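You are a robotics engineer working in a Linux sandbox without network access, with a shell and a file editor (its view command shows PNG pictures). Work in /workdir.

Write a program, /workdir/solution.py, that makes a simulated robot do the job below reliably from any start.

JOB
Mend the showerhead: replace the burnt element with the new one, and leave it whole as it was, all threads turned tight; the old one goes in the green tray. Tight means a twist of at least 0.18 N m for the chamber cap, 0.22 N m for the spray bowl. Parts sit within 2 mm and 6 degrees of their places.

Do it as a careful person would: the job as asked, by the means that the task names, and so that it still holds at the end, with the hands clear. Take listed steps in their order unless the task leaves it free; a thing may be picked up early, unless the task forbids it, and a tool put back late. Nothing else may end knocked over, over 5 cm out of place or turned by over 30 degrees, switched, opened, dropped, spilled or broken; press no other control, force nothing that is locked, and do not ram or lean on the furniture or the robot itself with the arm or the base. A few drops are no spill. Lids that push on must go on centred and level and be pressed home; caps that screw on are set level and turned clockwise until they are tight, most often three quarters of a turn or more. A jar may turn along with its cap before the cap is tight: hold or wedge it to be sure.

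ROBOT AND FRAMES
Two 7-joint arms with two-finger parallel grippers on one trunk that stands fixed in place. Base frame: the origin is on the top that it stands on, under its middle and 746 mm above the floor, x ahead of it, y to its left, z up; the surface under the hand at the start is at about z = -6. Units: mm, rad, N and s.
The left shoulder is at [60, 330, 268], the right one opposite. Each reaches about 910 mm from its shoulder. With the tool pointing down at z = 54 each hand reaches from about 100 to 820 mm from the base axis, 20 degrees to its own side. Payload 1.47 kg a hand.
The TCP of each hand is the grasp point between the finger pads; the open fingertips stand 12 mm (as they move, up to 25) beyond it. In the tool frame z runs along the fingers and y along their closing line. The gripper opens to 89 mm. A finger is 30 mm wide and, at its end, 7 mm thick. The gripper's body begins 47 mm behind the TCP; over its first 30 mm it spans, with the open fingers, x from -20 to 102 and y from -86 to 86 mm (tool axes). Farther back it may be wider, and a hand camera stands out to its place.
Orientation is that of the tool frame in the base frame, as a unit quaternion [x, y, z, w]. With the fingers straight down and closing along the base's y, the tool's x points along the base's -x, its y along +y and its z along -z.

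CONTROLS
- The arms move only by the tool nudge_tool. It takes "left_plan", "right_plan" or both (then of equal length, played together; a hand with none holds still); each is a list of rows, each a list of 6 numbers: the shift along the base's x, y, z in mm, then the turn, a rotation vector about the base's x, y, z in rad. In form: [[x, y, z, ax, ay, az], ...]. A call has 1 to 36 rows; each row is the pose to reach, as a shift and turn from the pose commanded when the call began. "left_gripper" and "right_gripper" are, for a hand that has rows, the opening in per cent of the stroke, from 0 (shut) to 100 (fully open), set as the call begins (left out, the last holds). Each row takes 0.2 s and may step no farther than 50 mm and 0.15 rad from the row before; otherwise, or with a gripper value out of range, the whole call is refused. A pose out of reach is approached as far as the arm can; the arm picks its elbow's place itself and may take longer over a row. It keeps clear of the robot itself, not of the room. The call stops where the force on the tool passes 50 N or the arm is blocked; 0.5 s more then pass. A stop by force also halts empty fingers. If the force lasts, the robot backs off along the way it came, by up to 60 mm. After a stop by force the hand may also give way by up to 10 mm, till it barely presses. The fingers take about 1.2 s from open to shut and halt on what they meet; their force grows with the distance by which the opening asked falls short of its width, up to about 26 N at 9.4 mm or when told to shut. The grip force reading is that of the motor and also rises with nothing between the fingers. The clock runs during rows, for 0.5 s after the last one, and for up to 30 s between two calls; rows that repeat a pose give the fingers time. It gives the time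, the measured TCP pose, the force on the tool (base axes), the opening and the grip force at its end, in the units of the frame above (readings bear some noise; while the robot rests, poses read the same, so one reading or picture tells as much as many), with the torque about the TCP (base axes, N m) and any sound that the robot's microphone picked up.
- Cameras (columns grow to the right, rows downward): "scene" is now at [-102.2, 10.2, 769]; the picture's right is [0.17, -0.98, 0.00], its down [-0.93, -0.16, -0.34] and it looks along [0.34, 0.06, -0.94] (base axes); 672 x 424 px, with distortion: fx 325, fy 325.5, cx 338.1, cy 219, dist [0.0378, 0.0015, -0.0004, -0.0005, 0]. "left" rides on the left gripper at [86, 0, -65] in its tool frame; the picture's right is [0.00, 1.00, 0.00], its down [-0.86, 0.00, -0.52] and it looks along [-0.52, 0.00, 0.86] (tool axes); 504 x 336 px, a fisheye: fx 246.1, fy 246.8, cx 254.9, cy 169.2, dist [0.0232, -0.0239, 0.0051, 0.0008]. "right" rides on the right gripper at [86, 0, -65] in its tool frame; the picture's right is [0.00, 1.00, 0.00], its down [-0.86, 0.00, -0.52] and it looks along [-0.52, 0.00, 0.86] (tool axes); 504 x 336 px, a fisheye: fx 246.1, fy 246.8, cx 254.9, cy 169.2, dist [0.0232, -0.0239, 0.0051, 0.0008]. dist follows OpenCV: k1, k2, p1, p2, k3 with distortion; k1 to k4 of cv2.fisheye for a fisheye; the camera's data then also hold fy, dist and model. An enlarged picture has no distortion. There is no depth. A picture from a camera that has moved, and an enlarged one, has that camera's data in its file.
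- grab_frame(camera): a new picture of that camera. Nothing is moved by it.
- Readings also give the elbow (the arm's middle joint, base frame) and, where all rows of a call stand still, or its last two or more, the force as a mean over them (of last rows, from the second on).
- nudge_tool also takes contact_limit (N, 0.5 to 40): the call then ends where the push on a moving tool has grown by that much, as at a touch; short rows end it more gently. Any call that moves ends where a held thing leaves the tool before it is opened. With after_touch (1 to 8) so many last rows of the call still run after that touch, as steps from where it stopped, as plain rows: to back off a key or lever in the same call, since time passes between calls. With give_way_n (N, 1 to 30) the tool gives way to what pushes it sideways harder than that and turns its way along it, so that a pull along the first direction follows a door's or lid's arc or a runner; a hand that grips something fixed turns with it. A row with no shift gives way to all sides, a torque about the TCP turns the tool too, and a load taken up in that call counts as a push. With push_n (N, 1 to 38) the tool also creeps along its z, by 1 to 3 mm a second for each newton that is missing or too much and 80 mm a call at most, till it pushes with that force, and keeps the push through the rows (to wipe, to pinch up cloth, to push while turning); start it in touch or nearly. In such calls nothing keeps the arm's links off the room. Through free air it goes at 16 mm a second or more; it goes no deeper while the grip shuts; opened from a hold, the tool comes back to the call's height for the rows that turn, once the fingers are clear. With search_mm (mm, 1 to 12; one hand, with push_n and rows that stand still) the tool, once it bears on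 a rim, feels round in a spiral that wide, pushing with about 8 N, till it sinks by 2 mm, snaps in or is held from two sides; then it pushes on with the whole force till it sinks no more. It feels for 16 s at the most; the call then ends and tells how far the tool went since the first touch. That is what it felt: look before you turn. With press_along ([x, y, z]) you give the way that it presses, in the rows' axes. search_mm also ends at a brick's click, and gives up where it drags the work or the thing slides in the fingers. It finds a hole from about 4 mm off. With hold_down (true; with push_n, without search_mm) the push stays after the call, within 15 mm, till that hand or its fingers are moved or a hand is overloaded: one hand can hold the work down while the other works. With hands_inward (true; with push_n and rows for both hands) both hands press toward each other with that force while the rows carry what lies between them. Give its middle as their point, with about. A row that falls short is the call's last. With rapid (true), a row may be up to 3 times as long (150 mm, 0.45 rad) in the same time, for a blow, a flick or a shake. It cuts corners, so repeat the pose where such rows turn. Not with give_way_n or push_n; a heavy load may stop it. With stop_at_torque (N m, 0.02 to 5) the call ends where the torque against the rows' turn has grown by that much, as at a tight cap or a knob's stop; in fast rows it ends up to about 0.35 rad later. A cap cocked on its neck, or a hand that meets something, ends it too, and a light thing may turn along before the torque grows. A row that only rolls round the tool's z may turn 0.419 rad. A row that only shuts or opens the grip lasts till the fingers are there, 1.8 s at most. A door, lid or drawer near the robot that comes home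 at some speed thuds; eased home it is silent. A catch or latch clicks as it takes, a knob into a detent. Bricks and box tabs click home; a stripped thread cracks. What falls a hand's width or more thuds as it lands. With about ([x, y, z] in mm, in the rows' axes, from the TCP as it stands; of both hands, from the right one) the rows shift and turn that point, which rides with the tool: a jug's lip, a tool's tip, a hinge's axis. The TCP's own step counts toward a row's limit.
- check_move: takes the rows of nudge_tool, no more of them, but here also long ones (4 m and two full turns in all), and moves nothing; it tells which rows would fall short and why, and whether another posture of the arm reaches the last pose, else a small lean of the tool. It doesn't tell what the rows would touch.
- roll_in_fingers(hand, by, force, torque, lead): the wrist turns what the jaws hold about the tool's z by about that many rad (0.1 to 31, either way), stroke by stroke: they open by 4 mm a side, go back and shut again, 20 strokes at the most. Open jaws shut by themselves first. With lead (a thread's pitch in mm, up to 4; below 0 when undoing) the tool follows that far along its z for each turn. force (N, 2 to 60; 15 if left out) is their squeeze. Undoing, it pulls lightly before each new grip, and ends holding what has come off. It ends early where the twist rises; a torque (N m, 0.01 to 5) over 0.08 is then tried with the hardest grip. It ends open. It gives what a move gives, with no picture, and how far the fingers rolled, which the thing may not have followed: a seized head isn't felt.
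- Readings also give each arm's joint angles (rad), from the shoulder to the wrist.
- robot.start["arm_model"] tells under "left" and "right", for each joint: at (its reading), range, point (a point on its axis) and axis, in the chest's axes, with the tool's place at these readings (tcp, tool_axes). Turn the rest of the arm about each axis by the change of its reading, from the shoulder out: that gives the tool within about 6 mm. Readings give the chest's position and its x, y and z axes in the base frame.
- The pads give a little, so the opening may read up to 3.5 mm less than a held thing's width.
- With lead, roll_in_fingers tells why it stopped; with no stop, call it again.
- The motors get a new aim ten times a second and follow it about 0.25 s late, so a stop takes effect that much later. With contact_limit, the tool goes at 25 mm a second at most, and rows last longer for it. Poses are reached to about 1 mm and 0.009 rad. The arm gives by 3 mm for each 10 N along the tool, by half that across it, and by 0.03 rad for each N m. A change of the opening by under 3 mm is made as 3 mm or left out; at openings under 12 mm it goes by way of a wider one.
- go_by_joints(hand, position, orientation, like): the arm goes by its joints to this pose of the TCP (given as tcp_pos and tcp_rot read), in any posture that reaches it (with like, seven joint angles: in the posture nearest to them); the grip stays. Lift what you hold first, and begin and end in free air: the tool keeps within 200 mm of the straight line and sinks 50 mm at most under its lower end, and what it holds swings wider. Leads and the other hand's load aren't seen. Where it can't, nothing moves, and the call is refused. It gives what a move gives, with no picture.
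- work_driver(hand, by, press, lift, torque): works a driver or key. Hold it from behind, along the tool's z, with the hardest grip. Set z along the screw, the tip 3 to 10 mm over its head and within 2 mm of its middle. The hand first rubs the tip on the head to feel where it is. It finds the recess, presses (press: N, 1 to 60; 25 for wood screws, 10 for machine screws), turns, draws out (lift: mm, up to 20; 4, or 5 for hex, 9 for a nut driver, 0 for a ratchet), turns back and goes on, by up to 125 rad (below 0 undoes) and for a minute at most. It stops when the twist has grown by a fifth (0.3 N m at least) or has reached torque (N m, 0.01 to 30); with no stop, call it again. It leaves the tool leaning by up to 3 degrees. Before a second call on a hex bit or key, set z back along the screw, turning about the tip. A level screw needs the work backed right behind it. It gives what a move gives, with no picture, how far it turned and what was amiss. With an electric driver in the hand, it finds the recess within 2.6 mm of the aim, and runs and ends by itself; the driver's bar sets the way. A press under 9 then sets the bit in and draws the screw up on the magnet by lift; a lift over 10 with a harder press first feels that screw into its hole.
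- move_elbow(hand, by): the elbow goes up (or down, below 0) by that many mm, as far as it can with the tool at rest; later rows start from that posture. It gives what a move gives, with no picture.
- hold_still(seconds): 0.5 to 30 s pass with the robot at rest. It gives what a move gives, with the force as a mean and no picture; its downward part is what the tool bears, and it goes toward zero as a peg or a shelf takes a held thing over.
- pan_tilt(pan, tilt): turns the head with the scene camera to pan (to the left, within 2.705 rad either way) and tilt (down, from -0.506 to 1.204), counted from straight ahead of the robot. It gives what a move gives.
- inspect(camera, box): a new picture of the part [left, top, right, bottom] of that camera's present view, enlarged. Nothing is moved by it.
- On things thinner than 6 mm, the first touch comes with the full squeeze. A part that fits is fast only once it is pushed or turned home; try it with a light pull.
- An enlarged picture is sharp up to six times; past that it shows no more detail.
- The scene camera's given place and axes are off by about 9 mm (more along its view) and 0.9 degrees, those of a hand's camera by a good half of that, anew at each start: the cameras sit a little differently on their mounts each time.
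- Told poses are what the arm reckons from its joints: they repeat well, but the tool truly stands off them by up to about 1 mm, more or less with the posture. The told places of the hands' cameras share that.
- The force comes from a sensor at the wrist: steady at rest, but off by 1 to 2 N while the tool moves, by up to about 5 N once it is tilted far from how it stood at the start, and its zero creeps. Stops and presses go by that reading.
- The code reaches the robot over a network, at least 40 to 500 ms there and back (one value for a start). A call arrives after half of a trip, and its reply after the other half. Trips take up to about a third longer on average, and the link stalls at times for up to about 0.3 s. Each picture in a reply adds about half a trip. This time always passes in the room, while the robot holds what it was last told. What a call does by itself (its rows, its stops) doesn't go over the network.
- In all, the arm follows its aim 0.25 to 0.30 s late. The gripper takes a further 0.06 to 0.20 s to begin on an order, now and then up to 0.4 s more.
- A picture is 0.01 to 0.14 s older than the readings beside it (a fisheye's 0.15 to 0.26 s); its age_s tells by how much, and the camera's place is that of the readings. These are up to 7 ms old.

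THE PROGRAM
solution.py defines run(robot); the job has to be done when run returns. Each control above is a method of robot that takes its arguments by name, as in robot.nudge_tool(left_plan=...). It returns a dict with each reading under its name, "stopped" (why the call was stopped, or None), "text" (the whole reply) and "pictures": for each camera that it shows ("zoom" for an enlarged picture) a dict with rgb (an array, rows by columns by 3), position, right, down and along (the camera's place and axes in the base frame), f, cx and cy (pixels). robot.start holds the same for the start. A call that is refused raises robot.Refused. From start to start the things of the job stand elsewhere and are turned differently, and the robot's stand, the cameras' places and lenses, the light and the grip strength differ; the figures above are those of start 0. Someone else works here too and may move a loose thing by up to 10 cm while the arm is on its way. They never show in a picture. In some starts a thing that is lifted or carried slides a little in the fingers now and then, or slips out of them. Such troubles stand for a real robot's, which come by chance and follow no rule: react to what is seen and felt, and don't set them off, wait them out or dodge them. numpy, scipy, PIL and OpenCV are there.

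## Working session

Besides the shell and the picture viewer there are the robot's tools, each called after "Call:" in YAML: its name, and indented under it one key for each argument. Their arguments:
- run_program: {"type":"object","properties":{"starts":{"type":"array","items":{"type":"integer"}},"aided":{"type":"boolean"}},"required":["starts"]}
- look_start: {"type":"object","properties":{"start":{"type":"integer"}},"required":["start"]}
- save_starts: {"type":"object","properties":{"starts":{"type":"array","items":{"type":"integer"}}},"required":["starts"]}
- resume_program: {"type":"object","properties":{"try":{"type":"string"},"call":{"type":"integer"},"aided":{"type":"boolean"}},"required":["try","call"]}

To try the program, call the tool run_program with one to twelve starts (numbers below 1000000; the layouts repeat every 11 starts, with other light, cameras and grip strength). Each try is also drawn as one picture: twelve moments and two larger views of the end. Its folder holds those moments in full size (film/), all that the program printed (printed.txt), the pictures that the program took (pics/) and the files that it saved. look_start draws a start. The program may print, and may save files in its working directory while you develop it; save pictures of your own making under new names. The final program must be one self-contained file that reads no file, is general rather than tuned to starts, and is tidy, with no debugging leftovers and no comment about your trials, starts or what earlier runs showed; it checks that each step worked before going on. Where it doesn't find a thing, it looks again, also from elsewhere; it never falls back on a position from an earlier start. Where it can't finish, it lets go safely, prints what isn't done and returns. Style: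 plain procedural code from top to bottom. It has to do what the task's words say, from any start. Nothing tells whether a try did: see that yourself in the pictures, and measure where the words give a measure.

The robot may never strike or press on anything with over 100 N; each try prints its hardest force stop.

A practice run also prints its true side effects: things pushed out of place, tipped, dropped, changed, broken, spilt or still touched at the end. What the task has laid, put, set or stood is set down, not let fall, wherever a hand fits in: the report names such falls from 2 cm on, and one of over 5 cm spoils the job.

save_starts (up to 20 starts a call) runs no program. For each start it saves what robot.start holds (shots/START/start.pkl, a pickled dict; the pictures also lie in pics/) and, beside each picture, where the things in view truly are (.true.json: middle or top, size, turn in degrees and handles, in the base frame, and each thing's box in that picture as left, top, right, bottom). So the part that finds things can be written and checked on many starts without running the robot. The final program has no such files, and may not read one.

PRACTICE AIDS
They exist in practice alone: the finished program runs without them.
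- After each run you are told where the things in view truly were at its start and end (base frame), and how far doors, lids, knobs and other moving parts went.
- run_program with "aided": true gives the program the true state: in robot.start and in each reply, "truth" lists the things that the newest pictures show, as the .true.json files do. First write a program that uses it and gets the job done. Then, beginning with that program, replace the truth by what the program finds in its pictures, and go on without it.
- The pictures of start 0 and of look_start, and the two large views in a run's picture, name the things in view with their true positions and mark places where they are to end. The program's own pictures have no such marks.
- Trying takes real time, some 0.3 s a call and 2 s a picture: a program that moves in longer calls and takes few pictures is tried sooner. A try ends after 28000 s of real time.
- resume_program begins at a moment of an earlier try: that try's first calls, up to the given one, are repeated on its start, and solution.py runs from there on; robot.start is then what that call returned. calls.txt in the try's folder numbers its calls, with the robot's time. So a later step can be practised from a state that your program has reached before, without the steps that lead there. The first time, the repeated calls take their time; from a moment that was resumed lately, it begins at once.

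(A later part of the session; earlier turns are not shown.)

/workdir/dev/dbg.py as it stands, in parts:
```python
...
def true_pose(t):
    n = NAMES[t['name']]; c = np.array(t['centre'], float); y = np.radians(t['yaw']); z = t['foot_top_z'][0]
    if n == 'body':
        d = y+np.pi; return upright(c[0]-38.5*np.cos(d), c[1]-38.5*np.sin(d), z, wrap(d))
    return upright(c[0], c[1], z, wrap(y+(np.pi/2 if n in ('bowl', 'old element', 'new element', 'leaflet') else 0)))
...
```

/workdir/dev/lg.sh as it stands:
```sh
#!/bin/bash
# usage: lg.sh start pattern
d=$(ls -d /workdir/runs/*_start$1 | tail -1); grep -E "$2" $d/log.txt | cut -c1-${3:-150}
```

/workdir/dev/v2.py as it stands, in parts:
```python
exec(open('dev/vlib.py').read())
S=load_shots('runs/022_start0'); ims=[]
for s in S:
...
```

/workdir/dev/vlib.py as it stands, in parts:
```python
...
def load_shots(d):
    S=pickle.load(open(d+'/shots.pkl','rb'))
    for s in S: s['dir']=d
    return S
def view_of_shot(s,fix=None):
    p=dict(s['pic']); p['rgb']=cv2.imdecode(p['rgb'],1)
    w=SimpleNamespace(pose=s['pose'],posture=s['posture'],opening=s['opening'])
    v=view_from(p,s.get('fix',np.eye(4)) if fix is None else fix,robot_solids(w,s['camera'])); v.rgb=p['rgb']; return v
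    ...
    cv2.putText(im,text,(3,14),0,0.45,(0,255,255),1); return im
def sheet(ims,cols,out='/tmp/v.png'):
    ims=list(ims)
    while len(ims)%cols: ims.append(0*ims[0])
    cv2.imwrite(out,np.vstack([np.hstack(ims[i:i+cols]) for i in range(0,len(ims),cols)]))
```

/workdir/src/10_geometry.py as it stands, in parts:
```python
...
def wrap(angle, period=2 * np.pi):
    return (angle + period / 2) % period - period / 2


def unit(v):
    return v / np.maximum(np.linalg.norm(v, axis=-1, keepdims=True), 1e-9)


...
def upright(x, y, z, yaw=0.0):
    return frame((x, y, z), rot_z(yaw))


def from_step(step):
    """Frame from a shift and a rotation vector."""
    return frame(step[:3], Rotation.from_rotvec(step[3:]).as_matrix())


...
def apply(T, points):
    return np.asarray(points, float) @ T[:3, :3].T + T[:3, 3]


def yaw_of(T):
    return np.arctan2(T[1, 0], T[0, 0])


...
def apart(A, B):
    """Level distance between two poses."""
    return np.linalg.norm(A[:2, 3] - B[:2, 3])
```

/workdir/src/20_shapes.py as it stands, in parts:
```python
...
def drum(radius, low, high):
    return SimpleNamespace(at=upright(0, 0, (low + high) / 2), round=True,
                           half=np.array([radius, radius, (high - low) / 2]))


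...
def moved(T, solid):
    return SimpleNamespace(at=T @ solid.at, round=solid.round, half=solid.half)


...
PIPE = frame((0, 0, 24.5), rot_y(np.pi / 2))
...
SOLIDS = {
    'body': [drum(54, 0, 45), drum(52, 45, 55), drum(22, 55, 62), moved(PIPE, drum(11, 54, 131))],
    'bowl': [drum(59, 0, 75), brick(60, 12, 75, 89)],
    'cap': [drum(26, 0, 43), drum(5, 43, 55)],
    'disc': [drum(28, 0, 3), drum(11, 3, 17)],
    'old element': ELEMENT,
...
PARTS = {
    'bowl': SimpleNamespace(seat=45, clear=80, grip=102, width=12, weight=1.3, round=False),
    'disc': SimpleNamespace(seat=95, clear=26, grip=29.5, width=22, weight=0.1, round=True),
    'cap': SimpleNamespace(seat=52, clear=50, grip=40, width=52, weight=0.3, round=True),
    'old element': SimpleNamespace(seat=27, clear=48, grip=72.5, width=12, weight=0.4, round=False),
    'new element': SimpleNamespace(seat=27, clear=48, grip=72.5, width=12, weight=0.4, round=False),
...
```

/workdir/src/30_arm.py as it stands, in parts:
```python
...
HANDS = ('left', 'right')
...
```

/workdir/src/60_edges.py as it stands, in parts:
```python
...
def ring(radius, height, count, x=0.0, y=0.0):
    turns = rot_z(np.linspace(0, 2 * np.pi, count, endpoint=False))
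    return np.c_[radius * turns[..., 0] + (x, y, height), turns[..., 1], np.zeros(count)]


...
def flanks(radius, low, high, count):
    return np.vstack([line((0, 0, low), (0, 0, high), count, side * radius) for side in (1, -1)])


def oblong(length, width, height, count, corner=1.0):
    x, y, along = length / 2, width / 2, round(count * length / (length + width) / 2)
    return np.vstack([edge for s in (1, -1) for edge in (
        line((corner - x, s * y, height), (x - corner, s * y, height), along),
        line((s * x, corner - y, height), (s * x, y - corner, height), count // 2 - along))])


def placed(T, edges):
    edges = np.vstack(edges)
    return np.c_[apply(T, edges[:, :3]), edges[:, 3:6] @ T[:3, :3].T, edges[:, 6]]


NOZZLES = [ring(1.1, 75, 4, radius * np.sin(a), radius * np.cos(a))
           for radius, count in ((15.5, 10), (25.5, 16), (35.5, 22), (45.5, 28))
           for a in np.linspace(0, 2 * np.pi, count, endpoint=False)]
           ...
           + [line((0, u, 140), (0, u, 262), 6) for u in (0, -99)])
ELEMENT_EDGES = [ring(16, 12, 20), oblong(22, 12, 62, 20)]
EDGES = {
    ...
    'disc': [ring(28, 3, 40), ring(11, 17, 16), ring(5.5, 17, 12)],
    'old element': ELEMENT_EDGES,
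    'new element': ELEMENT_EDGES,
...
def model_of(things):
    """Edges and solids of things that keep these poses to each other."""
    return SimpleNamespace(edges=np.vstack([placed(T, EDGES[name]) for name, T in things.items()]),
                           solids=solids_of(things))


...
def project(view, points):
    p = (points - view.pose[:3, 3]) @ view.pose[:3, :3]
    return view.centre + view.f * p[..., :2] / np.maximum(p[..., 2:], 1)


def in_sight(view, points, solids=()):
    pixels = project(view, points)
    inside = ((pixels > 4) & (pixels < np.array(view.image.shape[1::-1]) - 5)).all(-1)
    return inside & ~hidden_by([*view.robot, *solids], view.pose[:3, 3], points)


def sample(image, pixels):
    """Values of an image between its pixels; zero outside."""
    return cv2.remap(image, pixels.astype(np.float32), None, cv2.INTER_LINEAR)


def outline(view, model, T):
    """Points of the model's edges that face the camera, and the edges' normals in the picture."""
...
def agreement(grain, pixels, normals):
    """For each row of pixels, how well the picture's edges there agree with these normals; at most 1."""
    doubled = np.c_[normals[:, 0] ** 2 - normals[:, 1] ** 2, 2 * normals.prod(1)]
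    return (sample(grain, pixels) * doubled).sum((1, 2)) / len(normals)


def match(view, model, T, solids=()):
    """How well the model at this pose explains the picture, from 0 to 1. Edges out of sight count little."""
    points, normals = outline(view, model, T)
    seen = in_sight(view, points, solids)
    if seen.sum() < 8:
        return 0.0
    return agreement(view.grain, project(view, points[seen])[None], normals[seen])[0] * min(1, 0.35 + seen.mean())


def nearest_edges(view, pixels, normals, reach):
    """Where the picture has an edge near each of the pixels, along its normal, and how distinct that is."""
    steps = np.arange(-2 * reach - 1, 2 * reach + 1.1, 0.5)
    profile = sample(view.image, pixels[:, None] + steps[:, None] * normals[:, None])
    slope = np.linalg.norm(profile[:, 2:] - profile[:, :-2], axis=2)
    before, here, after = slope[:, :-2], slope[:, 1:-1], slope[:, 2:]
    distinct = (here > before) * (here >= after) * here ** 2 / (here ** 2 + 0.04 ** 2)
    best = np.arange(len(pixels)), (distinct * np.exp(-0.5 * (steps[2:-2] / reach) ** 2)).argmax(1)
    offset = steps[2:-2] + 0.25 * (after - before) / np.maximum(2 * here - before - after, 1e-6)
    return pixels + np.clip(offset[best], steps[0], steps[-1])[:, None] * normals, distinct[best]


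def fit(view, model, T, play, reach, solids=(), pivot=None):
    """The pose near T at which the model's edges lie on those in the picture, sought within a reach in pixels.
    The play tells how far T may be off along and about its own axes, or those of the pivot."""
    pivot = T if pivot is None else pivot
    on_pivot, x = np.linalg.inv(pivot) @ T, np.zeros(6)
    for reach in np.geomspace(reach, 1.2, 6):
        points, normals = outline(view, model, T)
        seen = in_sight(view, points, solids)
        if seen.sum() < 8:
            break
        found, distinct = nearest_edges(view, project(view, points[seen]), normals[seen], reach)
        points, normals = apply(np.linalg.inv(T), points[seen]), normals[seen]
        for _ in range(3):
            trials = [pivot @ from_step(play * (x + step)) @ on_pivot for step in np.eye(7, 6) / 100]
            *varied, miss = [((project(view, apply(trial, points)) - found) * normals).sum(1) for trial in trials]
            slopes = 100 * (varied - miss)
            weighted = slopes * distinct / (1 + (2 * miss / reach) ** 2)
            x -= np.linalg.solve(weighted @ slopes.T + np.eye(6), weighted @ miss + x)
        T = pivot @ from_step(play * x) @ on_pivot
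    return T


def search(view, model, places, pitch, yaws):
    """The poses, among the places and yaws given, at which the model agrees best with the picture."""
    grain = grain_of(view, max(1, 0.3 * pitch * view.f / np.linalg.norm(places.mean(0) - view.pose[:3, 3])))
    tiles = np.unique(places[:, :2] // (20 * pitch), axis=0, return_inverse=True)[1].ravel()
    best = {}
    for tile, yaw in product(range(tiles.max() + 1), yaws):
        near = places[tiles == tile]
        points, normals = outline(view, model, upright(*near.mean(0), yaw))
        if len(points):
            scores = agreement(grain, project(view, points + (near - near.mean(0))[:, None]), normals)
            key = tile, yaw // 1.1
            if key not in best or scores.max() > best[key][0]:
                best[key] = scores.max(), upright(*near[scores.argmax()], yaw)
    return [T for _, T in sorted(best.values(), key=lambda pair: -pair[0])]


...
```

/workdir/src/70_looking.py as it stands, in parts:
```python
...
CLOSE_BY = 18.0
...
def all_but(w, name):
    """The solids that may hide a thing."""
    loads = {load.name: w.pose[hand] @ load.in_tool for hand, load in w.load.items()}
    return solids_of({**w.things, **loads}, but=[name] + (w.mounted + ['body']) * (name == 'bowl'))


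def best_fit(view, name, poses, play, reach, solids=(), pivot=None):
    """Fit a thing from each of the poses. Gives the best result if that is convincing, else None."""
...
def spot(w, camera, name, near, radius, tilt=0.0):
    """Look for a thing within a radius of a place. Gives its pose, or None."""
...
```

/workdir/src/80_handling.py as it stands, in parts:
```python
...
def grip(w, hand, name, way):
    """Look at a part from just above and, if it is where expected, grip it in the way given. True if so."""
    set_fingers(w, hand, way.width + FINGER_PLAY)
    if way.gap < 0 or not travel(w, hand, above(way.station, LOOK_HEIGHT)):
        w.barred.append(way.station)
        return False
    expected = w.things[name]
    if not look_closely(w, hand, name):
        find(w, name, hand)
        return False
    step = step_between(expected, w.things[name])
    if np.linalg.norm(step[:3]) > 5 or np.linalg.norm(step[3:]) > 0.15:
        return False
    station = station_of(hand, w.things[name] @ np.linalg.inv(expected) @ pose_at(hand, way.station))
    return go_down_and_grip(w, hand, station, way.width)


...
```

Call:
run_program:
  starts: [11,13,15,19]
  aided: true

```text
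start 11: the program ran to its end; ended at 373 s after 217 calls; force stops 0; side effects: shower body is still touched; picture: runs/024_start11/film.png
truly, at the start (base frame, mm): showerhead body middle [184.0, 90.0, 25.0], turned -102.0 degrees; new element middle [287.0, 79.0, 25.0], turned -155.0 degrees; spray bowl middle [176.0, 53.0, 83.0], turned -102.0 degrees; green tray top [107.0, -146.0, -2.0], turned -124.0 degrees; showerhead leaflet middle [458.0, 41.0, 126.0], turned -102.0 degrees; small wooden block middle [236.0, -103.0, 1.0], turned -97.0 degrees; tray middle [107.0, -146.0, 8.0], turned -124.0 degrees
truly, at the end (base frame, mm): showerhead body middle [182.0, 92.0, 25.0], turned -102.0 degrees; new element middle [338.0, 79.0, 8.0], turned 96.0 degrees; baffle disc middle [326.0, -126.0, 2.0], turned 28.0 degrees; chamber cap middle [234.0, -21.0, 21.0], turned 136.0 degrees; spray bowl middle [341.0, -6.0, 38.0], turned 90.0 degrees; burnt element middle [115.0, -99.0, 22.0], turned 143.0 degrees; green tray top [108.0, -144.0, -2.0], turned -124.0 degrees; small wooden block middle [236.0, -103.0, 1.0], turned -97.0 degrees; tray middle [108.0, -144.0, 8.0], turned -124.0 degrees; showerhead leaflet middle [512.0, 32.0, 126.0], turned -94.0 degrees
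MOVED new element [-108.  -81.] 354.2
MOVED new element [-6. 49.] 363.9
Stopped: the new element could not be brought to its place
END new [164  25  14]t95 bowl[167 -60  44]t0 old t 57 cpu 18

start 13: the program ran to its end; ended at 647 s after 301 calls; force stops 0; side effects: shower body is still touched; picture: runs/024_start13/film.png
truly, at the start (base frame, mm): showerhead body middle [137.0, 131.0, 31.0], turned -102.0 degrees; new element middle [341.0, -84.0, 31.0], turned 23.0 degrees; spray bowl middle [129.0, 94.0, 89.0], turned -102.0 degrees; green tray top [60.0, -163.0, 4.0], turned -120.0 degrees; showerhead leaflet middle [439.0, 200.0, 132.0], turned -97.0 degrees; small wooden block middle [233.0, -58.0, 7.0], turned -92.0 degrees
truly, at the end (base frame, mm): showerhead body middle [192.0, 68.0, 31.0], turned 138.0 degrees; new element middle [359.0, -126.0, 14.0], turned 24.0 degrees; baffle disc middle [162.0, -11.0, 8.0], turned 135.0 degrees; chamber cap middle [149.0, -87.0, 27.0], turned -157.0 degrees; spray bowl middle [268.0, 169.0, 44.0], turned 89.0 degrees; burnt element middle [56.0, -108.0, 28.0], turned 88.0 degrees; green tray top [58.0, -162.0, 4.0], turned -120.0 degrees; small wooden block middle [233.0, -58.0, 7.0], turned -92.0 degrees; tray middle [58.0, -162.0, 14.0], turned -120.0 degrees; showerhead leaflet middle [439.0, 200.0, 132.0], turned -97.0 degrees
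SLID old element [ 4.02 -0.92 -4.3 ] 0 607.0
MOVED new element [-33. -55.] 626.1
Stopped: the new element could not be brought to its place
END new [ 196 -220   14]t95 bowl[105  75  44]t0 old t 59 cpu 59

start 15: the program ran to its end; ended at 546 s after 279 calls; force stops 0; side effects: shower body is still touched; shower burnt is still touched; picture: runs/024_start15/film.png
truly, at the start (base frame, mm): showerhead body middle [223.0, 275.0, 23.0], turned -137.0 degrees; new element middle [370.0, -56.0, 23.0], turned -91.0 degrees; spray bowl middle [194.0, 249.0, 82.0], turned -137.0 degrees; green tray top [139.0, -124.0, -4.0], turned -92.0 degrees; showerhead leaflet middle [484.0, 226.0, 125.0], turned -95.0 degrees; small wooden block middle [246.0, 11.0, -1.0], turned -96.0 degrees
truly, at the end (base frame, mm): showerhead body middle [240.0, 247.0, 23.0], turned -138.0 degrees; new element middle [417.0, -53.0, 6.0], turned -91.0 degrees; baffle disc middle [180.0, 69.0, 1.0], turned 90.0 degrees; chamber cap middle [316.0, -33.0, 20.0], turned -159.0 degrees; spray bowl middle [331.0, -157.0, 37.0], turned 90.0 degrees; burnt element middle [211.0, 221.0, 98.0], turned -138.0 degrees; green tray top [139.0, -124.0, -4.0], turned -92.0 degrees; showerhead leaflet middle [484.0, 226.0, 125.0], turned -95.0 degrees; small wooden block middle [246.0, 11.0, -1.0], turned -96.0 degrees; tray middle [139.0, -124.0, 6.0], turned -92.0 degrees
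SLID bowl [ 2.08 -0.53 -3.32] 2 310.7
SLID disc [ 2.49  0.6  -3.74] 0 373.5
Stopped: there is no place to set down the old element
END new [ 206 -274   14]t95 bowl[ 120 -378   45]t0 old t 0 cpu 92

start 19: the program ran to its end; ended at 101 s after 52 calls; force stops 0; side effects: none; picture: runs/024_start19/film.png
truly, at the start (base frame, mm): showerhead body middle [104.0, 179.0, 24.0], turned -88.0 degrees; new element middle [193.0, 37.0, 24.0], turned 49.0 degrees; spray bowl middle [106.0, 140.0, 82.0], turned -88.0 degrees; green tray top [85.0, -127.0, -3.0], turned -86.0 degrees; showerhead leaflet middle [385.0, 37.0, 125.0], turned -85.0 degrees; small wooden block middle [213.0, -81.0, 0.0], turned -84.0 degrees
truly, at the end (base frame, mm): showerhead body middle [104.0, 179.0, 24.0], turned -88.0 degrees; new element middle [193.0, 37.0, 24.0], turned 49.0 degrees; spray bowl middle [106.0, 140.0, 82.0], turned -88.0 degrees; green tray top [85.0, -127.0, -3.0], turned -86.0 degrees
Stopped: there is no room to hold and turn the showerhead
END new [  88 -104   31]t0 bowl[ 1 -1 89]t0 old t None cpu 35
```

```bash
cd /workdir && dev/lg.sh 11 'SEEN|HELD|site|calib|GRIP|set down|best fit (new|leaf|tray)|spot' 150 | sed -n '1,200p' | awk 'NR<=4 || NR>=10' | head -62
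```

```text
  9   13.9 spot scene leaflet (400, 0) 450 [0.66 0.53 0.33 0.15]
 10   13.9 best fit leaflet [0.71 0.7  0.31 0.24]
 10   13.9 SEEN leaflet [0. 0. 0.] err [ 70.61 203.5    0.55] 158.2 tilt 0
 11   13.9 spot scene bowl [200  50] 200 [0.9  0.9  0.59 0.47]
 23   40.6 SEEN bowl [ 1.72  0.71 -4.76] err [ 2.61 -2.06 -3.76] 0.6 tilt 0
 26   49.8 SEEN bowl [-2.05  5.19 -4.73] err [ 0.56  3.13 -3.73] 0.6 tilt 0
 26   49.8 calibrated right 5 [  0.34   0.93  -2.84   0.05  -0.67  -0.2  175.65  52.91  38.04 167.58] 2.86
 26   49.8 SEEN bowl [-0.91 -3.23  0.  ] err [-0.35 -0.09 -0.96] 0.5 tilt 0
 31   59.5 SEEN bowl [-0.25 -0.41 -0.16] err [-0.61 -0.5  -1.12] 0.5 tilt 0
 36   66.3 SEEN body [0. 0. 0.] err [-0.6   0.16 -0.96] 0.6 tilt 0
 37   66.3 spot scene bowl [175.39  52.5   38.04] 40 [0.91 0.91 0.91 0.9 ]
 39   66.3 spot scene leaflet [528.61 244.5 ] 40 [0.67 0.61 0.34 0.31]
 40   66.3 best fit leaflet [0.72 0.35 0.   0.  ]
 40   66.3 SEEN leaflet [-7.79 -7.45 -0.04] err [ 62.81 196.05  -1.01] 159.8 tilt 0
 41   66.3 spot scene tray [149.59 -74.92] 200 [0.97 0.88 0.81 0.8 ]
 42   66.3 best fit tray [0.94 0.93 0.84 0.77]
 42   66.3 SEEN tray [0. 0. 0.] err [ 0.51 -0.18  0.  ] 0.4 tilt 0
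 43   66.3 spot scene new element [149.59 -74.92] 200 [0.65 0.43 0.39 0.39]
 44   66.3 best fit new element [0.81 0.81 0.81 0.8 ]
 44   66.3 SEEN new element [0. 0. 0.] err [ 0.31  1.27 -1.56] 0.5 tilt 0
 45   66.3 spot scene block [ 107.51 -146.18] 200 [0.95 0.95 0.78 0.78]
 46   66.3 SEEN block [0. 0. 0.] err [ 0.95  0.82 -1.14] 0.5 tilt 0
 46   66.3 site right [ 0.  0.  0.  0.  0. -0.] 24.76
 57   90.8 SEEN bowl [ 0.31 -0.16  0.92] err [ 0.71 -0.67 -0.04] 0.3 tilt 0
 94  168.3 HELD bowl [-2.28  0.33 -1.98] 2.44 true [-1.88 -0.77 -1.69] 2
 97  171.7 set down True 37.1 [-0.1  0.  -1.6]
100  175.4 HELD bowl [0.25 0.2  0.11] 0.28 true [ 0.68 -0.74  0.06] 0
102  181.2 set down True 0.5 [-0.1  0.2 -0.1]
105  184.8 SEEN bowl [-0.03  0.08 -0.55] err [-0.2  -1.18 -1.01] 0.0 tilt 0
109  193.9 SEEN disc [ 0.96 -0.5   0.12] err [ 1.66 -0.17 -0.85] 76.7 tilt 0
119  214.7 HELD disc [ 1.26  0.85 -3.49] 0.12 true [-0.03  0.29 -1.16] 0
124  221.8 set down True 3.6 [ 0.  -0.3  0.3]
127  224.9 SEEN disc [-0.39  2.   -3.61] err [-0.72  0.81 -0.98] -10.1 tilt 0
130  229.9 SEEN cap [-1.62  1.72 -0.  ] err [-0.92  2.05 -0.97] -80.5 tilt 0
161  291.0 HELD cap [ 1.42  0.5  -2.8 ] 0.41 true [ 1.53  0.27 -1.  ] 0
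165  297.8 set down True 2.27 [-0.1 -0.1  0.2]
168  301.2 SEEN cap [ 1.49 -0.62 -2.17] err [ 1.8  -0.1  -0.86] 46.5 tilt 0
171  305.5 SEEN body [-0.71 -0.56 -0.18] err [ 0.38 -0.85 -0.15] 0.6 tilt 0
181  323.6 HELD old element [-2.93  0.02  0.43] 0.45 true [-0.9   0.66 -0.16] 0
182  323.6 best fit tray [0.91 0.89 0.66 0.5 ]
182  323.6 SEEN tray [-0.05 -1.56 -1.47] err [ 0.46 -1.74 -2.44] 0.1 tilt 0
186  332.2 set down True -0.34 [ 0.1 -0.6  0.2]
198  354.2 best fit new element [0.24 0.2  0.17 0.01]
199  354.2 spot right new element [287.31  80.27] 120 [0.45 0.42 0.31 0.25]
200  354.2 best fit new element [0.29 0.26 0.23 0.19]
201  354.2 best fit new element [0.51 0.39 0.26 0.2 ]
201  354.2 SEEN new element [-107.55  -80.85   -0.01] err [-158.24  -79.58    6.02] -5.4 tilt 95
207  363.9 best fit new element [0.28 0.23 0.2  0.15]
208  363.9 spot right new element [179.76  -0.58] 120 [0.49 0.39 0.37 0.34]
209  363.9 best fit new element [0.56 0.27 0.   0.  ]
209  363.9 SEEN new element [-5.97 49.37  0.04] err [-164.21  -30.21    6.08] -17.5 tilt 95
```

```bash
cd /workdir && for s in 13 15 19; do echo $s; dev/lg.sh $s 'SEEN (new|leaf|tray|block)|HELD|site|calib|GRIP|shifted' 150 | head -24; done
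```

```text
13
 11   16.6 SEEN leaflet [0. 0. 0.] err [  4.91 -12.83  -3.43] 0.5 tilt 0
 90  196.1 calibrated left 5 [  1.86  -4.85  -3.88  -0.13   0.1    0.05 128.55  93.66  42.69 167.26] 2.56
102  211.8 SEEN leaflet [-6.01 14.89  3.3 ] err [-1.1   2.06  0.99] 0.5 tilt 0
104  211.8 SEEN tray [0. 0. 0.] err [ 2.21 -5.96 -8.62] 0.5 tilt 0
115  237.5 SEEN new element [0. 0. 0.] err [-286.4   -20.34   -1.84] -52.4 tilt 0
117  237.5 SEEN block [0. 0. 0.] err [ 2.48 -1.2  -0.12] 0.2 tilt 0
117  237.5 site left [35.    0.    0.   -0.   -0.   -2.09] 24.23
134  301.5 shifted 36 [-0.3  0.4 -0.6] -0.01
142  315.2 site left [0. 0. 0. 0. 0. 0.] 23.77
187  421.9 HELD bowl [-0.64  0.72 -1.03] 0.58 true [ 0.01  0.11 -2.5 ] 0
210  461.5 HELD disc [ 0.72  0.27 -1.43] 0.25 true [ 1.78 -0.3  -1.82] 0
250  554.1 HELD cap [ 0.91  0.39 -0.33] 0.52 true [ 0.82  0.61 -0.5 ] 0
268  593.9 HELD old element [-1.   -0.14 -1.25] 0.29 true [-1.04 -0.86 -2.6 ] 0
269  593.9 SEEN tray [ 0.26 10.05  0.95] err [ 2.47  4.09 -1.36] 0.0 tilt 0
272  602.1 HELD old element [-4.84  0.05  3.46] 0.16 true [-1.38 -0.33 -0.85] 0
273  602.1 SEEN tray [-1.91 -2.63 -2.08] err [ 0.56  1.46 -4.4 ] 0.1 tilt 0
275  607.0 HELD old element [-0.6   0.07  0.35] 0.71 true [ 4.02 -0.92 -4.3 ] 0
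276  607.0 SEEN tray [ 0.92 -2.97  0.72] err [ 1.48 -1.51 -1.59] 0.1 tilt 0
286  626.1 SEEN new element [-33.01 -55.29  -0.  ] err [-337.42  -33.62    1.69] 39.1 tilt 95
289  632.9 SEEN new element [ 4.87 10.43  0.08] err [-332.54  -23.19    1.77] 39.2 tilt 95
15
  9   13.1 SEEN leaflet [0. 0. 0.] err [2.32 2.49 1.9 ] -0.5 tilt 0
 25   49.0 calibrated right 5 [ -6.72  -9.13   2.28   0.03  -0.11   0.23 193.55 249.15  33.89 132.32] 2.28
 35   61.5 SEEN leaflet [-7.15 -4.6   5.42] err [-4.83 -2.11  2.31] -0.6 tilt 0
 37   61.5 SEEN tray [0. 0. 0.] err [-123.57  447.29   -4.53] 1.7 tilt 0
 39   61.5 SEEN new element [0. 0. 0.] err [-381.74  391.49   -3.68] 0.5 tilt 0
 41   61.5 SEEN block [0. 0. 0.] err [-229.84  410.91   -3.48] -0.4 tilt 0
 41   61.5 site right [ 17.5  -30.31   0.     0.     0.    -0.  ] 22.68
 54  126.0 calibrated left 5 [ -2.14  -3.86  -4.4    0.49   0.18   0.28 193.41 248.54  33.57 131.75] 3.83
 67  147.0 shifted 5 [-0.8  0.7  0.5] -0.01
 73  155.1 site right [0. 0. 0. 0. 0. 0.] 22.7
123  288.2 HELD bowl [-0.87 -0.01 -0.6 ] 0.65 true [-0.61 -0.29 -3.1 ] 1
128  295.1 HELD bowl [ 0.26 -0.12  0.55] 0.46 true [ 0.39 -0.01 -2.7 ] 1
133  301.8 HELD bowl [ 0.2   0.16 -0.22] 0.59 true [ 1.02  0.05 -2.83] 1
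140  310.7 HELD bowl [ 1.29 -0.09 -0.15] 2.23 true [ 2.08 -0.53 -3.32] 2
147  319.9 HELD bowl [ 0.05 -0.19 -0.17] 0.21 true [ 0.75 -0.22 -3.4 ] 0
151  326.3 HELD bowl [-0.72  0.42  0.11] 0.74 true [-0.4   0.55 -2.6 ] 0
157  333.1 HELD bowl [ 0.37 -0.14 -0.14] 0.04 true [ 0.38 -0.05 -2.82] 0
181  373.5 HELD disc [ 2.66  0.78 -3.02] 0.55 true [ 2.49  0.6  -3.74] 0
188  382.0 HELD disc [ 0.1   0.08 -0.25] 0.33 true [ 0.39  0.04 -1.11] 1
193  390.2 HELD disc [0.03 0.01 0.34] 0.41 true [-0.45  0.09  0.02] 0
244  489.4 HELD cap [ 0.72 -0.21 -2.03] 0.86 true [ 0.13  0.08 -3.4 ] 0
249  496.2 HELD cap [ 0.09 -0.08 -0.23] 0.17 true [-0.21 -0.69 -0.86] 0
256  509.3 HELD cap [0.35 0.28 0.19] 0.44 true [ 0.06  0.45 -0.83] 1
260  517.8 HELD cap [-0.75 -0.09 -0.4 ] 0.81 true [-1.2   0.7  -1.13] 0
19
  9   12.8 SEEN leaflet [0. 0. 0.] err [-174.65  -36.13   -6.74] -178.5 tilt 0
 26   48.4 calibrated right 4 [  3.64  -2.26   5.15  -0.11   0.34  -0.04 104.84 141.13  32.49   2.36] 4.6
 37   61.4 SEEN leaflet [ 4.97 -1.72 -1.49] err [-169.68  -37.85   -7.01] -178.5 tilt 0
 39   61.4 SEEN tray [0. 0. 0.] err [ 5.81 -1.88 -5.49] 0.2 tilt 0
 49   78.4 SEEN new element [0. 0. 0.] err [108.23 -42.53   9.26] 40.8 tilt 0
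 51   78.4 SEEN block [0. 0. 0.] err [-94.25 139.47  -5.21] -1.1 tilt 0
```

```bash
cd /workdir && cat > dev/v3.py <<'E'
exec(open('dev/vlib.py').read())
def log(*a): pass
from scipy.optimize import least_squares
dots=np.array([d[:,:3].mean(0) for d in NOZZLES]); ringid=np.repeat(range(4),[10,16,22,28])
for d in ['023_start0','024_start11','024_start13','024_start15','024_start19']:
  S=load_shots('runs/'+d)
  for hand in HANDS:
    V=[];RAD=[]
    for s in S:
        if s['tag']=='spot bowl' and s['camera']==hand and s['doubt']>1 and s['radius']<=25:
            v=view_of_shot(s); T=true_pose(s['truth']['bowl']); m=model_of({'bowl':np.eye(4)})
            pl=T[:3,3]+np.array(list(product(np.arange(-20,21,1.2),np.arange(-20,21,1.2),[0])))
            F=best_fit(v,'bowl',search(v,m,pl,1.2,[yaw_of(T)])[:3],np.array([10,10,12,.03,.03,.1]),4)
            if F is None: continue
            md=SimpleNamespace(edges=np.vstack(NOZZLES),solids=m.solids); F=fit(v,md,F,np.array([10,10,12,.03,.03,.1]),2.5)
            V.append((v.pose,np.linalg.inv(v.pose)@F,match(v,md,F)))
            pts,n=outline(v,md,F); fo,di=nearest_edges(v,project(v,pts),n,1.5); q=apply(np.linalg.inv(F),pts); r=np.linalg.norm(q[:,:2],axis=1)
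            sl=((project(v,apply(F,q+np.c_[unit(q[:,:2]),0*r]))-project(v,pts))*n).sum(1); ms=((fo-project(v,pts))*n).sum(1); ok=(di>.5)&(abs(ms)<1.5)
            RAD.append([ (sl*ms)[k].sum()/(sl*sl)[k].sum() for k in [ok&(abs(r-R)<3) for R in (15.5,25.5,35.5,45.5)]]+[ms[ok].std()])
    if len(V)<4: continue
    V=V[-5:]
    def mis(x,free):
        B=[]
        for told,seen,_ in V:
            s2=seen.copy(); s2[:3,3]*=1+x[10]*free[0]; s2[2,3]*=1+x[11]*free[1]; B.append(told@from_step(x[:6])@s2)
        rows=[np.r_[b[:3,3]-x[6:9],b[:2,2],wrap(yaw_of(b)-x[9],np.pi)] for b in B]
        return np.r_[np.ravel(rows/np.repeat([.4,.004],3)),x[:6]/np.repeat([5,.008],3),x[10:]/.03]
    print(d,hand,np.array([v[2] for v in V]),np.median(RAD,0))
    for free in ((0,0),(1,0),(1,1)):
        r=least_squares(mis,np.r_[np.zeros(6),T[:3,3],yaw_of(T),0,0],args=(free,)); x=r.x
        print('   ',x[:3],x[3:6]*57,'err',x[6:9]-T[:3,3],'scale',x[10:]*100,'cost',round(r.cost,1))
E
python3 dev/v3.py; dev/lg.sh 13 'spot|best fit|calib|SEEN' 130 | sed -n '4,22p'
```

```text
023_start0 right [0.56 0.57 0.48 0.53 0.59] [0.03 0.11 0.09 0.05 0.27]
    [ 4.46 -0.1  -5.22] [ 0.37 -0.13 -0.42] err [ 0.3 -0.3 -2.3] scale [0. 0.] cost 7.3
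    [ 4.44 -0.33 -3.41] [ 0.38 -0.13 -0.42] err [ 0.29 -0.29 -1.18] scale [-0.94  0.  ] cost 5.7
    [ 4.46 -1.03 -4.2 ] [ 0.39 -0.15 -0.4 ] err [ 0.32 -0.29 -0.26] scale [-2.33  1.42] cost 5.0
024_start11 right [0.67 0.62 0.64 0.55 0.62] [ 0.02  0.07  0.04 -0.01  0.22]
    [-0.76  0.74 -2.77] [ 0.09 -0.38 -0.1 ] err [-0.27 -0.26 -2.25] scale [0. 0.] cost 4.9
    [-0.75  0.62 -1.82] [ 0.09 -0.38 -0.1 ] err [-0.27 -0.25 -1.64] scale [-0.51  0.  ] cost 4.4
    [-0.73 -0.17 -2.48] [ 0.09 -0.36 -0.12] err [-0.24 -0.25 -0.67] scale [-1.94  1.4 ] cost 3.9
024_start13 left [0.58 0.57 0.56 0.52 0.58] [0.07 0.11 0.08 0.06 0.39]
    [ 3.59 -4.52 -6.78] [-0.16 -0.5   0.81] err [-0.51 -0.09 -2.47] scale [0. 0.] cost 18.4
    [ 3.57 -4.68 -4.11] [-0.14 -0.51  0.8 ] err [-0.45 -0.09 -0.64] scale [-1.45  0.  ] cost 14.3
    [ 3.57 -3.9  -3.21] [-0.13 -0.51  0.81] err [-0.48 -0.1  -1.94] scale [ 0.31 -1.68] cost 13.6
024_start13 right [0.65 0.66 0.62 0.68 0.67] [0.04 0.08 0.04 0.01 0.31]
    [-5.84  3.79  7.01] [0.33 0.01 0.38] err [-1.21  0.67 -1.7 ] scale [0. 0.] cost 52.9
    [-5.93  3.8   8.37] [0.35 0.09 0.24] err [-1.03  0.48  0.82] scale [-1.31  0.  ] cost 49.0
    [-5.91  3.9   8.53] [0.35 0.08 0.25] err [-1.06  0.49  0.65] scale [-1.14 -0.18] cost 48.9
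024_start15 left [0.63 0.63 0.61 0.56 0.56] [0.04 0.09 0.08 0.04 0.34]
    [-1.28 -3.14 -6.4 ] [ 0.63 -0.16  0.72] err [-0.81 -0.72 -4.02] scale [0. 0.] cost 43.1
    [-1.07 -3.25 -3.46] [ 0.68 -0.12  0.62] err [-0.45 -0.76 -1.1 ] scale [-1.89  0.  ] cost 35.2
    [-1.23 -2.83 -2.39] [ 0.68 -0.12  0.63] err [-0.58 -0.73 -1.83] scale [-1.02 -1.02] cost 34.4
024_start15 right [0.62 0.62 0.65 0.63] [ 0.04  0.07  0.03 -0.02  0.22]
    [-6.76 -7.6   0.37] [ 0.19 -0.08  0.03] err [-0.68 -0.04 -1.88] scale [0. 0.] cost 4.1
    [-6.76 -7.89  1.69] [ 0.19 -0.07  0.04] err [-0.42 -0.17 -1.78] scale [-0.47  0.  ] cost 3.3
    [-6.67 -8.08  1.47] [ 0.18 -0.08  0.06] err [-0.36 -0.2  -1.83] scale [-0.62  0.23] cost 3.2
024_start19 right [0.68 0.6  0.64 0.67 0.62] [ 0.01  0.07  0.03 -0.01  0.2 ]
    [ 4.86 -2.53  4.31] [-0.28  0.01  0.25] err [-0.15  1.35 -5.54] scale [0. 0.] cost 8.6
    [ 4.74 -1.63  4.04] [-0.31 -0.02  0.21] err [-0.74  0.33 -0.18] scale [-1.46  0.  ] cost 3.3
    [ 4.72 -1.7   3.38] [-0.32 -0.02  0.21] err [-0.78  0.26 -0.02] scale [-1.56  0.27] cost 3.2
 12   16.6 spot scene bowl [200  50] 200 [0.89 0.87 0.6  0.42]
 13   16.6 best fit bowl [0.49 0.49 0.24 0.1 ]
 13   16.6 SEEN bowl [0. 0. 0.] err [  8.37 -15.1   -9.35] 0.3 tilt 0
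 16   30.4 spot right bowl [137.37  78.9 ] 60 [0.82 0.79 0.77 0.76]
 17   30.4 best fit bowl [0.49 0.23 0.12 0.12]
 17   30.4 SEEN bowl [ 4.25 16.11  5.78] err [12.62  1.01  0.78] -0.1 tilt 0
 20   39.6 best fit bowl [0.11 0.08 0.08 0.04]
 24   47.8 best fit bowl [0.12 0.11 0.09 0.06]
 26   52.7 best fit bowl [0.13 0.09 0.09 0.08]
 28   57.3 best fit bowl [0.15 0.13 0.13 0.12]
 33   66.5 spot scene bowl [141.62  95.01] 200 [0.88 0.88 0.6  0.37]
 34   66.5 best fit bowl [0.49 0.49 0.24 0.09]
 34   66.5 SEEN bowl [ -4.25 -16.1   -4.38] err [  8.37 -15.1   -9.38] 0.4 tilt 0
 37   77.1 spot right bowl [137.37  78.9 ] 60 [0.95 0.78 0.75 0.71]
 38   77.1 best fit bowl [0.49 0.24 0.19 0.13]
 38   77.1 SEEN bowl [ 4.14 16.19  6.05] err [12.51  1.1   1.05] -0.0 tilt 0
 41   86.0 best fit bowl [0.67 0.12 0.1  0.05]
 41   86.0 SEEN bowl [-12.73  -7.39   9.63] err [-0.22 -6.29  4.63] -0.3 tilt 0
 43   91.3 best fit bowl [0.12 0.1  0.1  0.07]
```

```bash
cd /workdir && sed -i 's/((15.5, 10), (25.5, 16), (35.5, 22), (45.5, 28))/((15.4, 10), (25.3, 16), (35.1, 22), (45.0, 28))/' src/60_edges.py && cat >> dev/vlib.py <<'E'
def offline_fix(S,hand):
    V=[]
    for s in S:
        if s['tag']=='spot bowl' and s['camera']==hand and s['doubt']>1 and s['radius']<=30:
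            v=view_of_shot(s,np.eye(4)); T=true_pose(s['truth']['bowl']); m=model_of({'bowl':np.eye(4)})
            pl=T[:3,3]+np.array(list(product(np.arange(-20,21,1.2),np.arange(-20,21,1.2),[0])))
            F=best_fit(v,'bowl',search(v,m,pl,1.2,[yaw_of(T)])[:3],np.array([10,10,12,.03,.03,.1]),4)
            if F is not None: V.append((v.pose,np.linalg.inv(v.pose)@F))
    if len(V)<4: return None
    tb=true_table(S)
    def mis(x):
        rows=[np.r_[b[:3,3]-x[6:9],b[:2,2],wrap(yaw_of(b)-x[9],np.pi)] for b in [t@from_step(x[:6])@s for t,s in V[-5:]]]
        return np.r_[np.ravel(rows/np.repeat([.4,.004],3)),x[:6]/np.repeat([5,.008],3),(x[8]-tb-44.7)/.2]
    return from_step(least_squares(mis,np.r_[np.zeros(6),T[:3,3],yaw_of(T)]).x[:6])
def true_table(S):
    t=S[3]['truth']; return (t['body']['foot_top_z'][0]+t['bowl']['centre'][2]-89.4+t['bowl']['foot_top_z'][1]-133.8)/3
E
cat > dev/v4.py <<'E'
exec(open('dev/vlib.py').read())
def log(*a): pass
import matplotlib; matplotlib.use('Agg'); import matplotlib.pyplot as plt
G={'body':(np.arange(15,58,.25),np.arange(35,70,.5)),'cap':(np.arange(2,30,.2),np.arange(-4,60,.5)),'disc':(np.arange(3,31,.2),np.arange(-4,22,.3)),'new element':(np.arange(8,19,.15),np.arange(4,50,.4)),'bowl':(np.arange(50,62,.15),np.arange(60,80,.3))}
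H={n:[] for n in G}
S0=load_shots('runs/023_start0'); fix=offline_fix(S0,'right'); tb=true_table(S0)
sets=[(load_shots('runs/022_start0'),{'right':fix},tb)]
for d in ['024_start11','024_start13','024_start15']:
    S=load_shots('runs/'+d); sets.append((S,{h:offline_fix(S,h) for h in HANDS},true_table(S)))
def hough(v,n,T):
    rs,zs=G[n]; out=np.zeros((len(zs),len(rs))); sol=[moved(T,x) for x in SOLIDS[n]] if n!='body' else []
    for i,z in enumerate(zs):
        e=np.array([placed(T,[ring(r,z,48)]) for r in rs]); p=project(v,e[...,:3]); nn=unit(project(v,e[...,:3]+e[...,3:6])-p)[...,::-1]*(1,-1)
        g=np.linalg.norm(sample(v.image,p+nn*.5)-sample(v.image,p-nn*.5),axis=2); out[i]=np.sqrt(g).mean(1)
    H[n].append(out)
for S,fx,tb in sets:
    for s in S:
        n=s['tag'][5:]
        if s['camera']=='scene' or fx.get(s['camera']) is None or not (s['tag'].startswith('look') or s.get('by')=='look_closely') or n not in PARTS or n not in s['truth'] or s['truth'][n]['tilt']>2 or n=='old element': continue
        v=view_of_shot(s,fx[s['camera']]); T=true_pose(s['truth'][n]); T[2,3]=tb+(PARTS[n].seat-.2)*(n in s['mounted']); m=model_of({n:np.eye(4)})
        F=best_fit(v,n,[T],np.array([3,3,0,0,0,.1]),4)
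        if F is None: continue
        if not (n=='new element' and n in s['mounted']): hough(v,n,F)
        if n in s['mounted'] and n!='bowl': hough(v,'body',upright(*F[:2,3],tb))
fig,ax=plt.subplots(2,3,figsize=(17,11)); 
for a,n in zip(ax.ravel(),G):
    a.pcolormesh(*G[n],np.mean(H[n],0),cmap='turbo'); a.set_title(f'{n} {len(H[n])}'); a.minorticks_on()
    M=np.mean(H[n],0).astype(np.float32); pk=np.argwhere(M==cv2.dilate(M,np.ones((9,9)))); pk=sorted(pk,key=lambda p:-M[tuple(p)])[:7]
    print(n,[(round(float(G[n][0][j]),1),round(float(G[n][1][i]),1),round(float(M[i,j]),2)) for i,j in pk])
plt.tight_layout(); plt.savefig('/tmp/v.png',dpi=80)
E
python3 dev/v4.py
```

```text
Traceback (most recent call last):
  File "/workdir/dev/v4.py", line 3, in <module>
    import matplotlib; matplotlib.use('Agg'); import matplotlib.pyplot as plt
    ^^^^^^^^^^^^^^^^^
ModuleNotFoundError: No module named 'matplotlib'
```

```bash
cd /workdir && python3 - <<'E'
s=open('dev/v4.py').read()
s=s.replace("import matplotlib; matplotlib.use('Agg'); import matplotlib.pyplot as plt\n","").replace("fig,ax=plt.subplots(2,3,figsize=(17,11)); ","ims=[]").replace("for a,n in zip(ax.ravel(),G):","for n in G:")
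s=s.replace("    a.pcolormesh(*G[n],np.mean(H[n],0),cmap='turbo'); a.set_title(f'{n} {len(H[n])}'); a.minorticks_on()\n","")
s=s.replace("plt.tight_layout(); plt.savefig('/tmp/v.png',dpi=80)","""    im=cv2.applyColorMap(cv2.resize(((M-M.min())/np.ptp(M)*255).astype(np.uint8),(300,400)),cv2.COLORMAP_TURBO)[::-1].copy()
    for i,j in pk: cv2.putText(im,f'{G[n][0][j]:.1f},{G[n][1][i]:.1f}',(int(j/M.shape[1]*300)-30,int(395-i/M.shape[0]*400)),0,.4,(255,255,255),1)
    ims.append(im)
sheet(ims,5)""")
open('dev/v4.py','w').write(s)
E
python3 dev/v4.py
```

```text
body [(46.2, 55.5, 0.37), (54.5, 44.5, 0.31), (47.0, 60.5, 0.26), (50.2, 54.5, 0.26), (49.0, 57.0, 0.25), (55.5, 35.0, 0.22), (50.5, 47.0, 0.22)]
cap [(2.8, 56.0, 0.43), (25.8, 43.5, 0.38), (5.0, 53.0, 0.27), (5.2, 44.0, 0.25), (26.4, 0.5, 0.25), (28.4, 48.0, 0.22), (2.0, 50.0, 0.21)]
disc [(5.6, 17.0, 0.66), (3.2, 13.1, 0.42), (28.2, 2.9, 0.41), (11.2, 17.0, 0.37), (11.2, 3.2, 0.29), (8.6, 12.2, 0.28), (3.8, 3.5, 0.27)]
new element [(13.1, 42.0, 0.41), (16.3, 12.0, 0.4), (13.6, 19.2, 0.38), (11.6, 42.4, 0.37), (13.4, 26.0, 0.36), (13.3, 22.0, 0.35), (10.4, 36.4, 0.35)]
bowl [(58.8, 74.1, 0.5), (55.1, 78.3, 0.22), (54.8, 74.7, 0.2), (58.2, 60.0, 0.19), (56.1, 60.3, 0.16), (52.8, 64.2, 0.13), (50.0, 67.5, 0.12)]
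```

View /tmp/v.png

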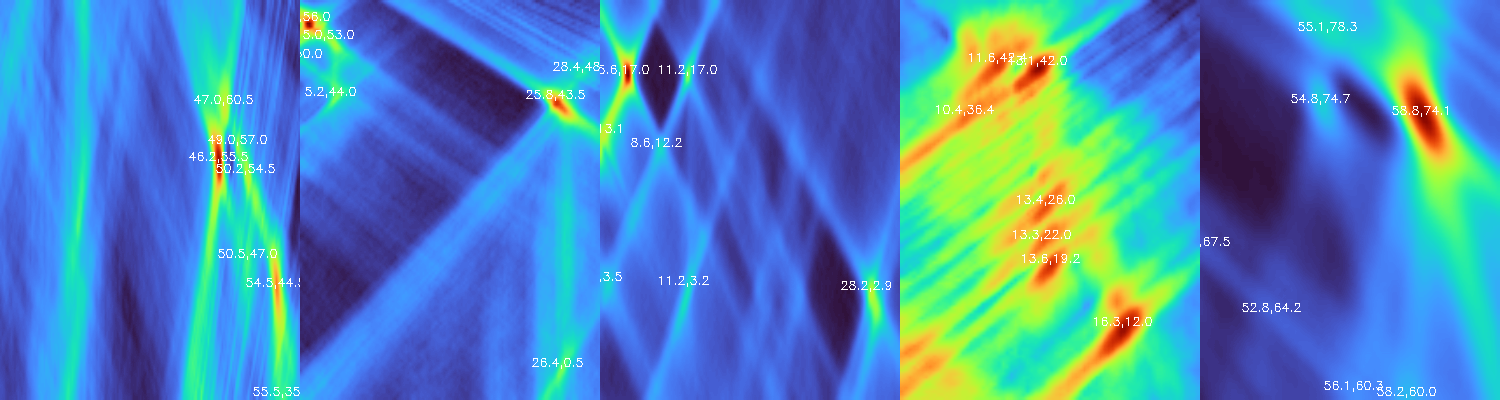

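```bash
cd /workdir && python3 - <<'E'
p='src/20_shapes.py'; s=open(p).read()
s=s.replace("drum(54, 0, 45), drum(52, 45, 55)","drum(54, 0, 44), drum(50, 44, 55)"); open(p,'w').write(s)
p='src/60_edges.py'; s=open(p).read()
a=s.index("ELEMENT_EDGES ="); b=s.index("    'old element': ELEMENT_EDGES")
s=s[:a]+'''ELEMENT_EDGES = [ring(16.1, 11.8, 24), ring(13.1, 42, 16), flanks(13.3, 18, 40, 3), oblong(22, 12, 62, 20)]
EDGES = {
    'body': [ring(46.1, 55, 56), ring(50.1, 55, 24), ring(54.2, 44, 32), placed(PIPE, [flanks(11, 70, 128, 10)])],
    'bowl': [ring(58.8, 74.2, 48), oblong(60, 12, 89, 24)],
    'cap': [ring(25.7, 43, 32), ring(26.2, 0, 32), flanks(26, 0, 42, 6), ring(2.8, 55.3, 8)],
    'disc': [ring(28.1, 2.8, 40), ring(11.1, 17, 16), ring(5.5, 17, 12)],
'''+s[b:]
a=s.index("def match("); b=s.index("def nearest_edges")
m='''def match(view, model, T, solids=()):
    """How well the model at this pose explains the picture, from 0 to 1. Edges out of sight count little."""
    points, normals = outline(view, model, T)
    seen = in_sight(view, points, solids)
    if seen.sum() < 0.2 * len(model.edges):
        return 0.0
    pixels, normals = project(view, points[seen]), normals[seen]
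    slack = 1 + 0.004 * np.linalg.norm(np.ptp(pixels, axis=0))
    miss = np.linalg.norm(nearest_edges(view, pixels, normals, slack)[0] - pixels, axis=1)
    agreeing = agreement(view.grain, pixels[None], normals)[0] / (1 + (miss / slack) ** 4)
    return agreeing.mean() * min(1, 0.5 + seen.mean())


'''
s=s[:a]+s[b:]
s=s.replace("def fit(",m+"def fit(")
s=s.replace('''"""For each row of pixels, how well the picture's edges there agree with these normals; at most 1."""''','''"""For rows of pixels, how well the picture's edges there agree with these normals; at most 1."""''').replace("(sample(grain, pixels) * doubled).sum((1, 2)) / len(normals)","np.einsum('rpc,pc->rp', sample(grain, pixels), doubled.astype(np.float32))").replace("(near - near.mean(0))[:, None]), normals)","(near - near.mean(0))[:, None]), normals).mean(1)").replace("        if len(points):\n","        if len(points) > 0.3 * len(model.edges):\n")
open(p,'w').write(s)
E
cat >> dev/vlib.py <<'E'
def world_of(s):
    return SimpleNamespace(pose=s['pose'],posture=s['posture'],opening=s['opening'],things=dict(s['things']),mounted=s['mounted'],table=s['table'],load={h:SimpleNamespace(**l) for h,l in s['load'].items()},cameras={s['camera']:SimpleNamespace(doubt=s['doubt'])})
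E
cat > dev/v5.py <<'E'
exec(open('dev/vlib.py').read())
def log(*a): pass
LEAST_MATCH=0; R={}; ims=[]
for d in sys.argv[1:]:
    for s in load_shots(d):
        n=s['tag'][5:]
        if not s['tag'].startswith('spot') or s['radius']>30 or n not in s['truth']: continue
        v=view_of_shot(s); zoom=lambda *a:v; w=world_of(s); w.things={k:T for k,T in w.things.items() if k in s['truth'] and apart(T,true_pose(s['truth'][k]))<25}
        T=spot(w,s['camera'],n,s['near'],min(s['radius'],CLOSE_BY))
        if T is None: continue
        m=model_of({n:np.eye(4)})
        if n=='bowl': m.edges=np.vstack([m.edges]+NOZZLES)
        sc=match(v,m,T,all_but(w,n)); ok=apart(T,true_pose(s['truth'][n]))<3+1.7*s['doubt']
        z={'tray':4,'block':14,'cap':43,'disc':3,'bowl':75}.get(n,62); r={'tray':25,'block':20,'cap':17,'disc':24,'bowl':50}.get(n,3)
        c=np.median(sample(v.image,project(v,apply(T,ring(r,z,12)[:,:3]))[None])[0],0)
        R.setdefault((n,ok),[]).append((sc,c[0]-c[1],c[2]-c[1],c.mean()-np.median(v.image)))
for k in sorted(R):
    a=np.array(R[k]); print(k,len(a),'score',np.percentile(a[:,0],[0,10,50,100]),'r-g',a[:,1].min().round(2),a[:,1].max().round(2),'b-g',a[:,2].min().round(2),a[:,2].max().round(2),'lum',a[:,3].min().round(2),a[:,3].max().round(2))
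E
python3 dev/v5.py runs/023_* runs/024_*
```

```text
('block', np.False_) 2 score [0.32 0.34 0.43 0.54] r-g 0.05 0.05 b-g -0.46 -0.23 lum -0.11 0.0
('block', np.True_) 3 score [0.97 0.97 0.98 0.99] r-g 0.25 0.27 b-g -0.4 -0.35 lum 0.12 0.24
('body', np.True_) 3 score [0.7  0.73 0.83 0.86] r-g 0.05 0.16 b-g -0.04 -0.01 lum -0.78 -0.52
('bowl', np.True_) 78 score [0.09 0.14 0.6  0.72] r-g -0.11 0.14 b-g -0.14 0.17 lum 0.12 0.62
('cap', np.True_) 6 score [0.5  0.51 0.65 0.75] r-g -0.52 -0.13 b-g 0.3 0.46 lum -0.25 0.16
('disc', np.True_) 6 score [0.53 0.55 0.65 0.76] r-g 0.41 0.5 b-g -0.73 -0.43 lum -0.19 0.19
('leaflet', np.False_) 4 score [0.29 0.31 0.44 0.54] r-g 0.07 0.15 b-g -0.52 -0.12 lum -0.07 0.23
('leaflet', np.True_) 6 score [0.78 0.78 0.81 0.83] r-g 0.0 0.11 b-g -0.1 -0.06 lum -0.14 0.08
('new element', np.False_) 18 score [0.19 0.21 0.25 0.47] r-g -0.26 0.3 b-g -0.72 0.07 lum -0.65 0.49
('new element', np.True_) 2 score [0.69 0.69 0.69 0.7 ] r-g 0.1 0.14 b-g -0.19 -0.15 lum 0.39 0.44
('tray', np.False_) 2 score [0.75 0.77 0.85 0.96] r-g -0.27 0.01 b-g -0.34 -0.05 lum -0.31 0.39
('tray', np.True_) 7 score [0.87 0.88 0.9  0.97] r-g -0.4 -0.26 b-g -0.49 -0.33 lum -0.57 -0.09
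```

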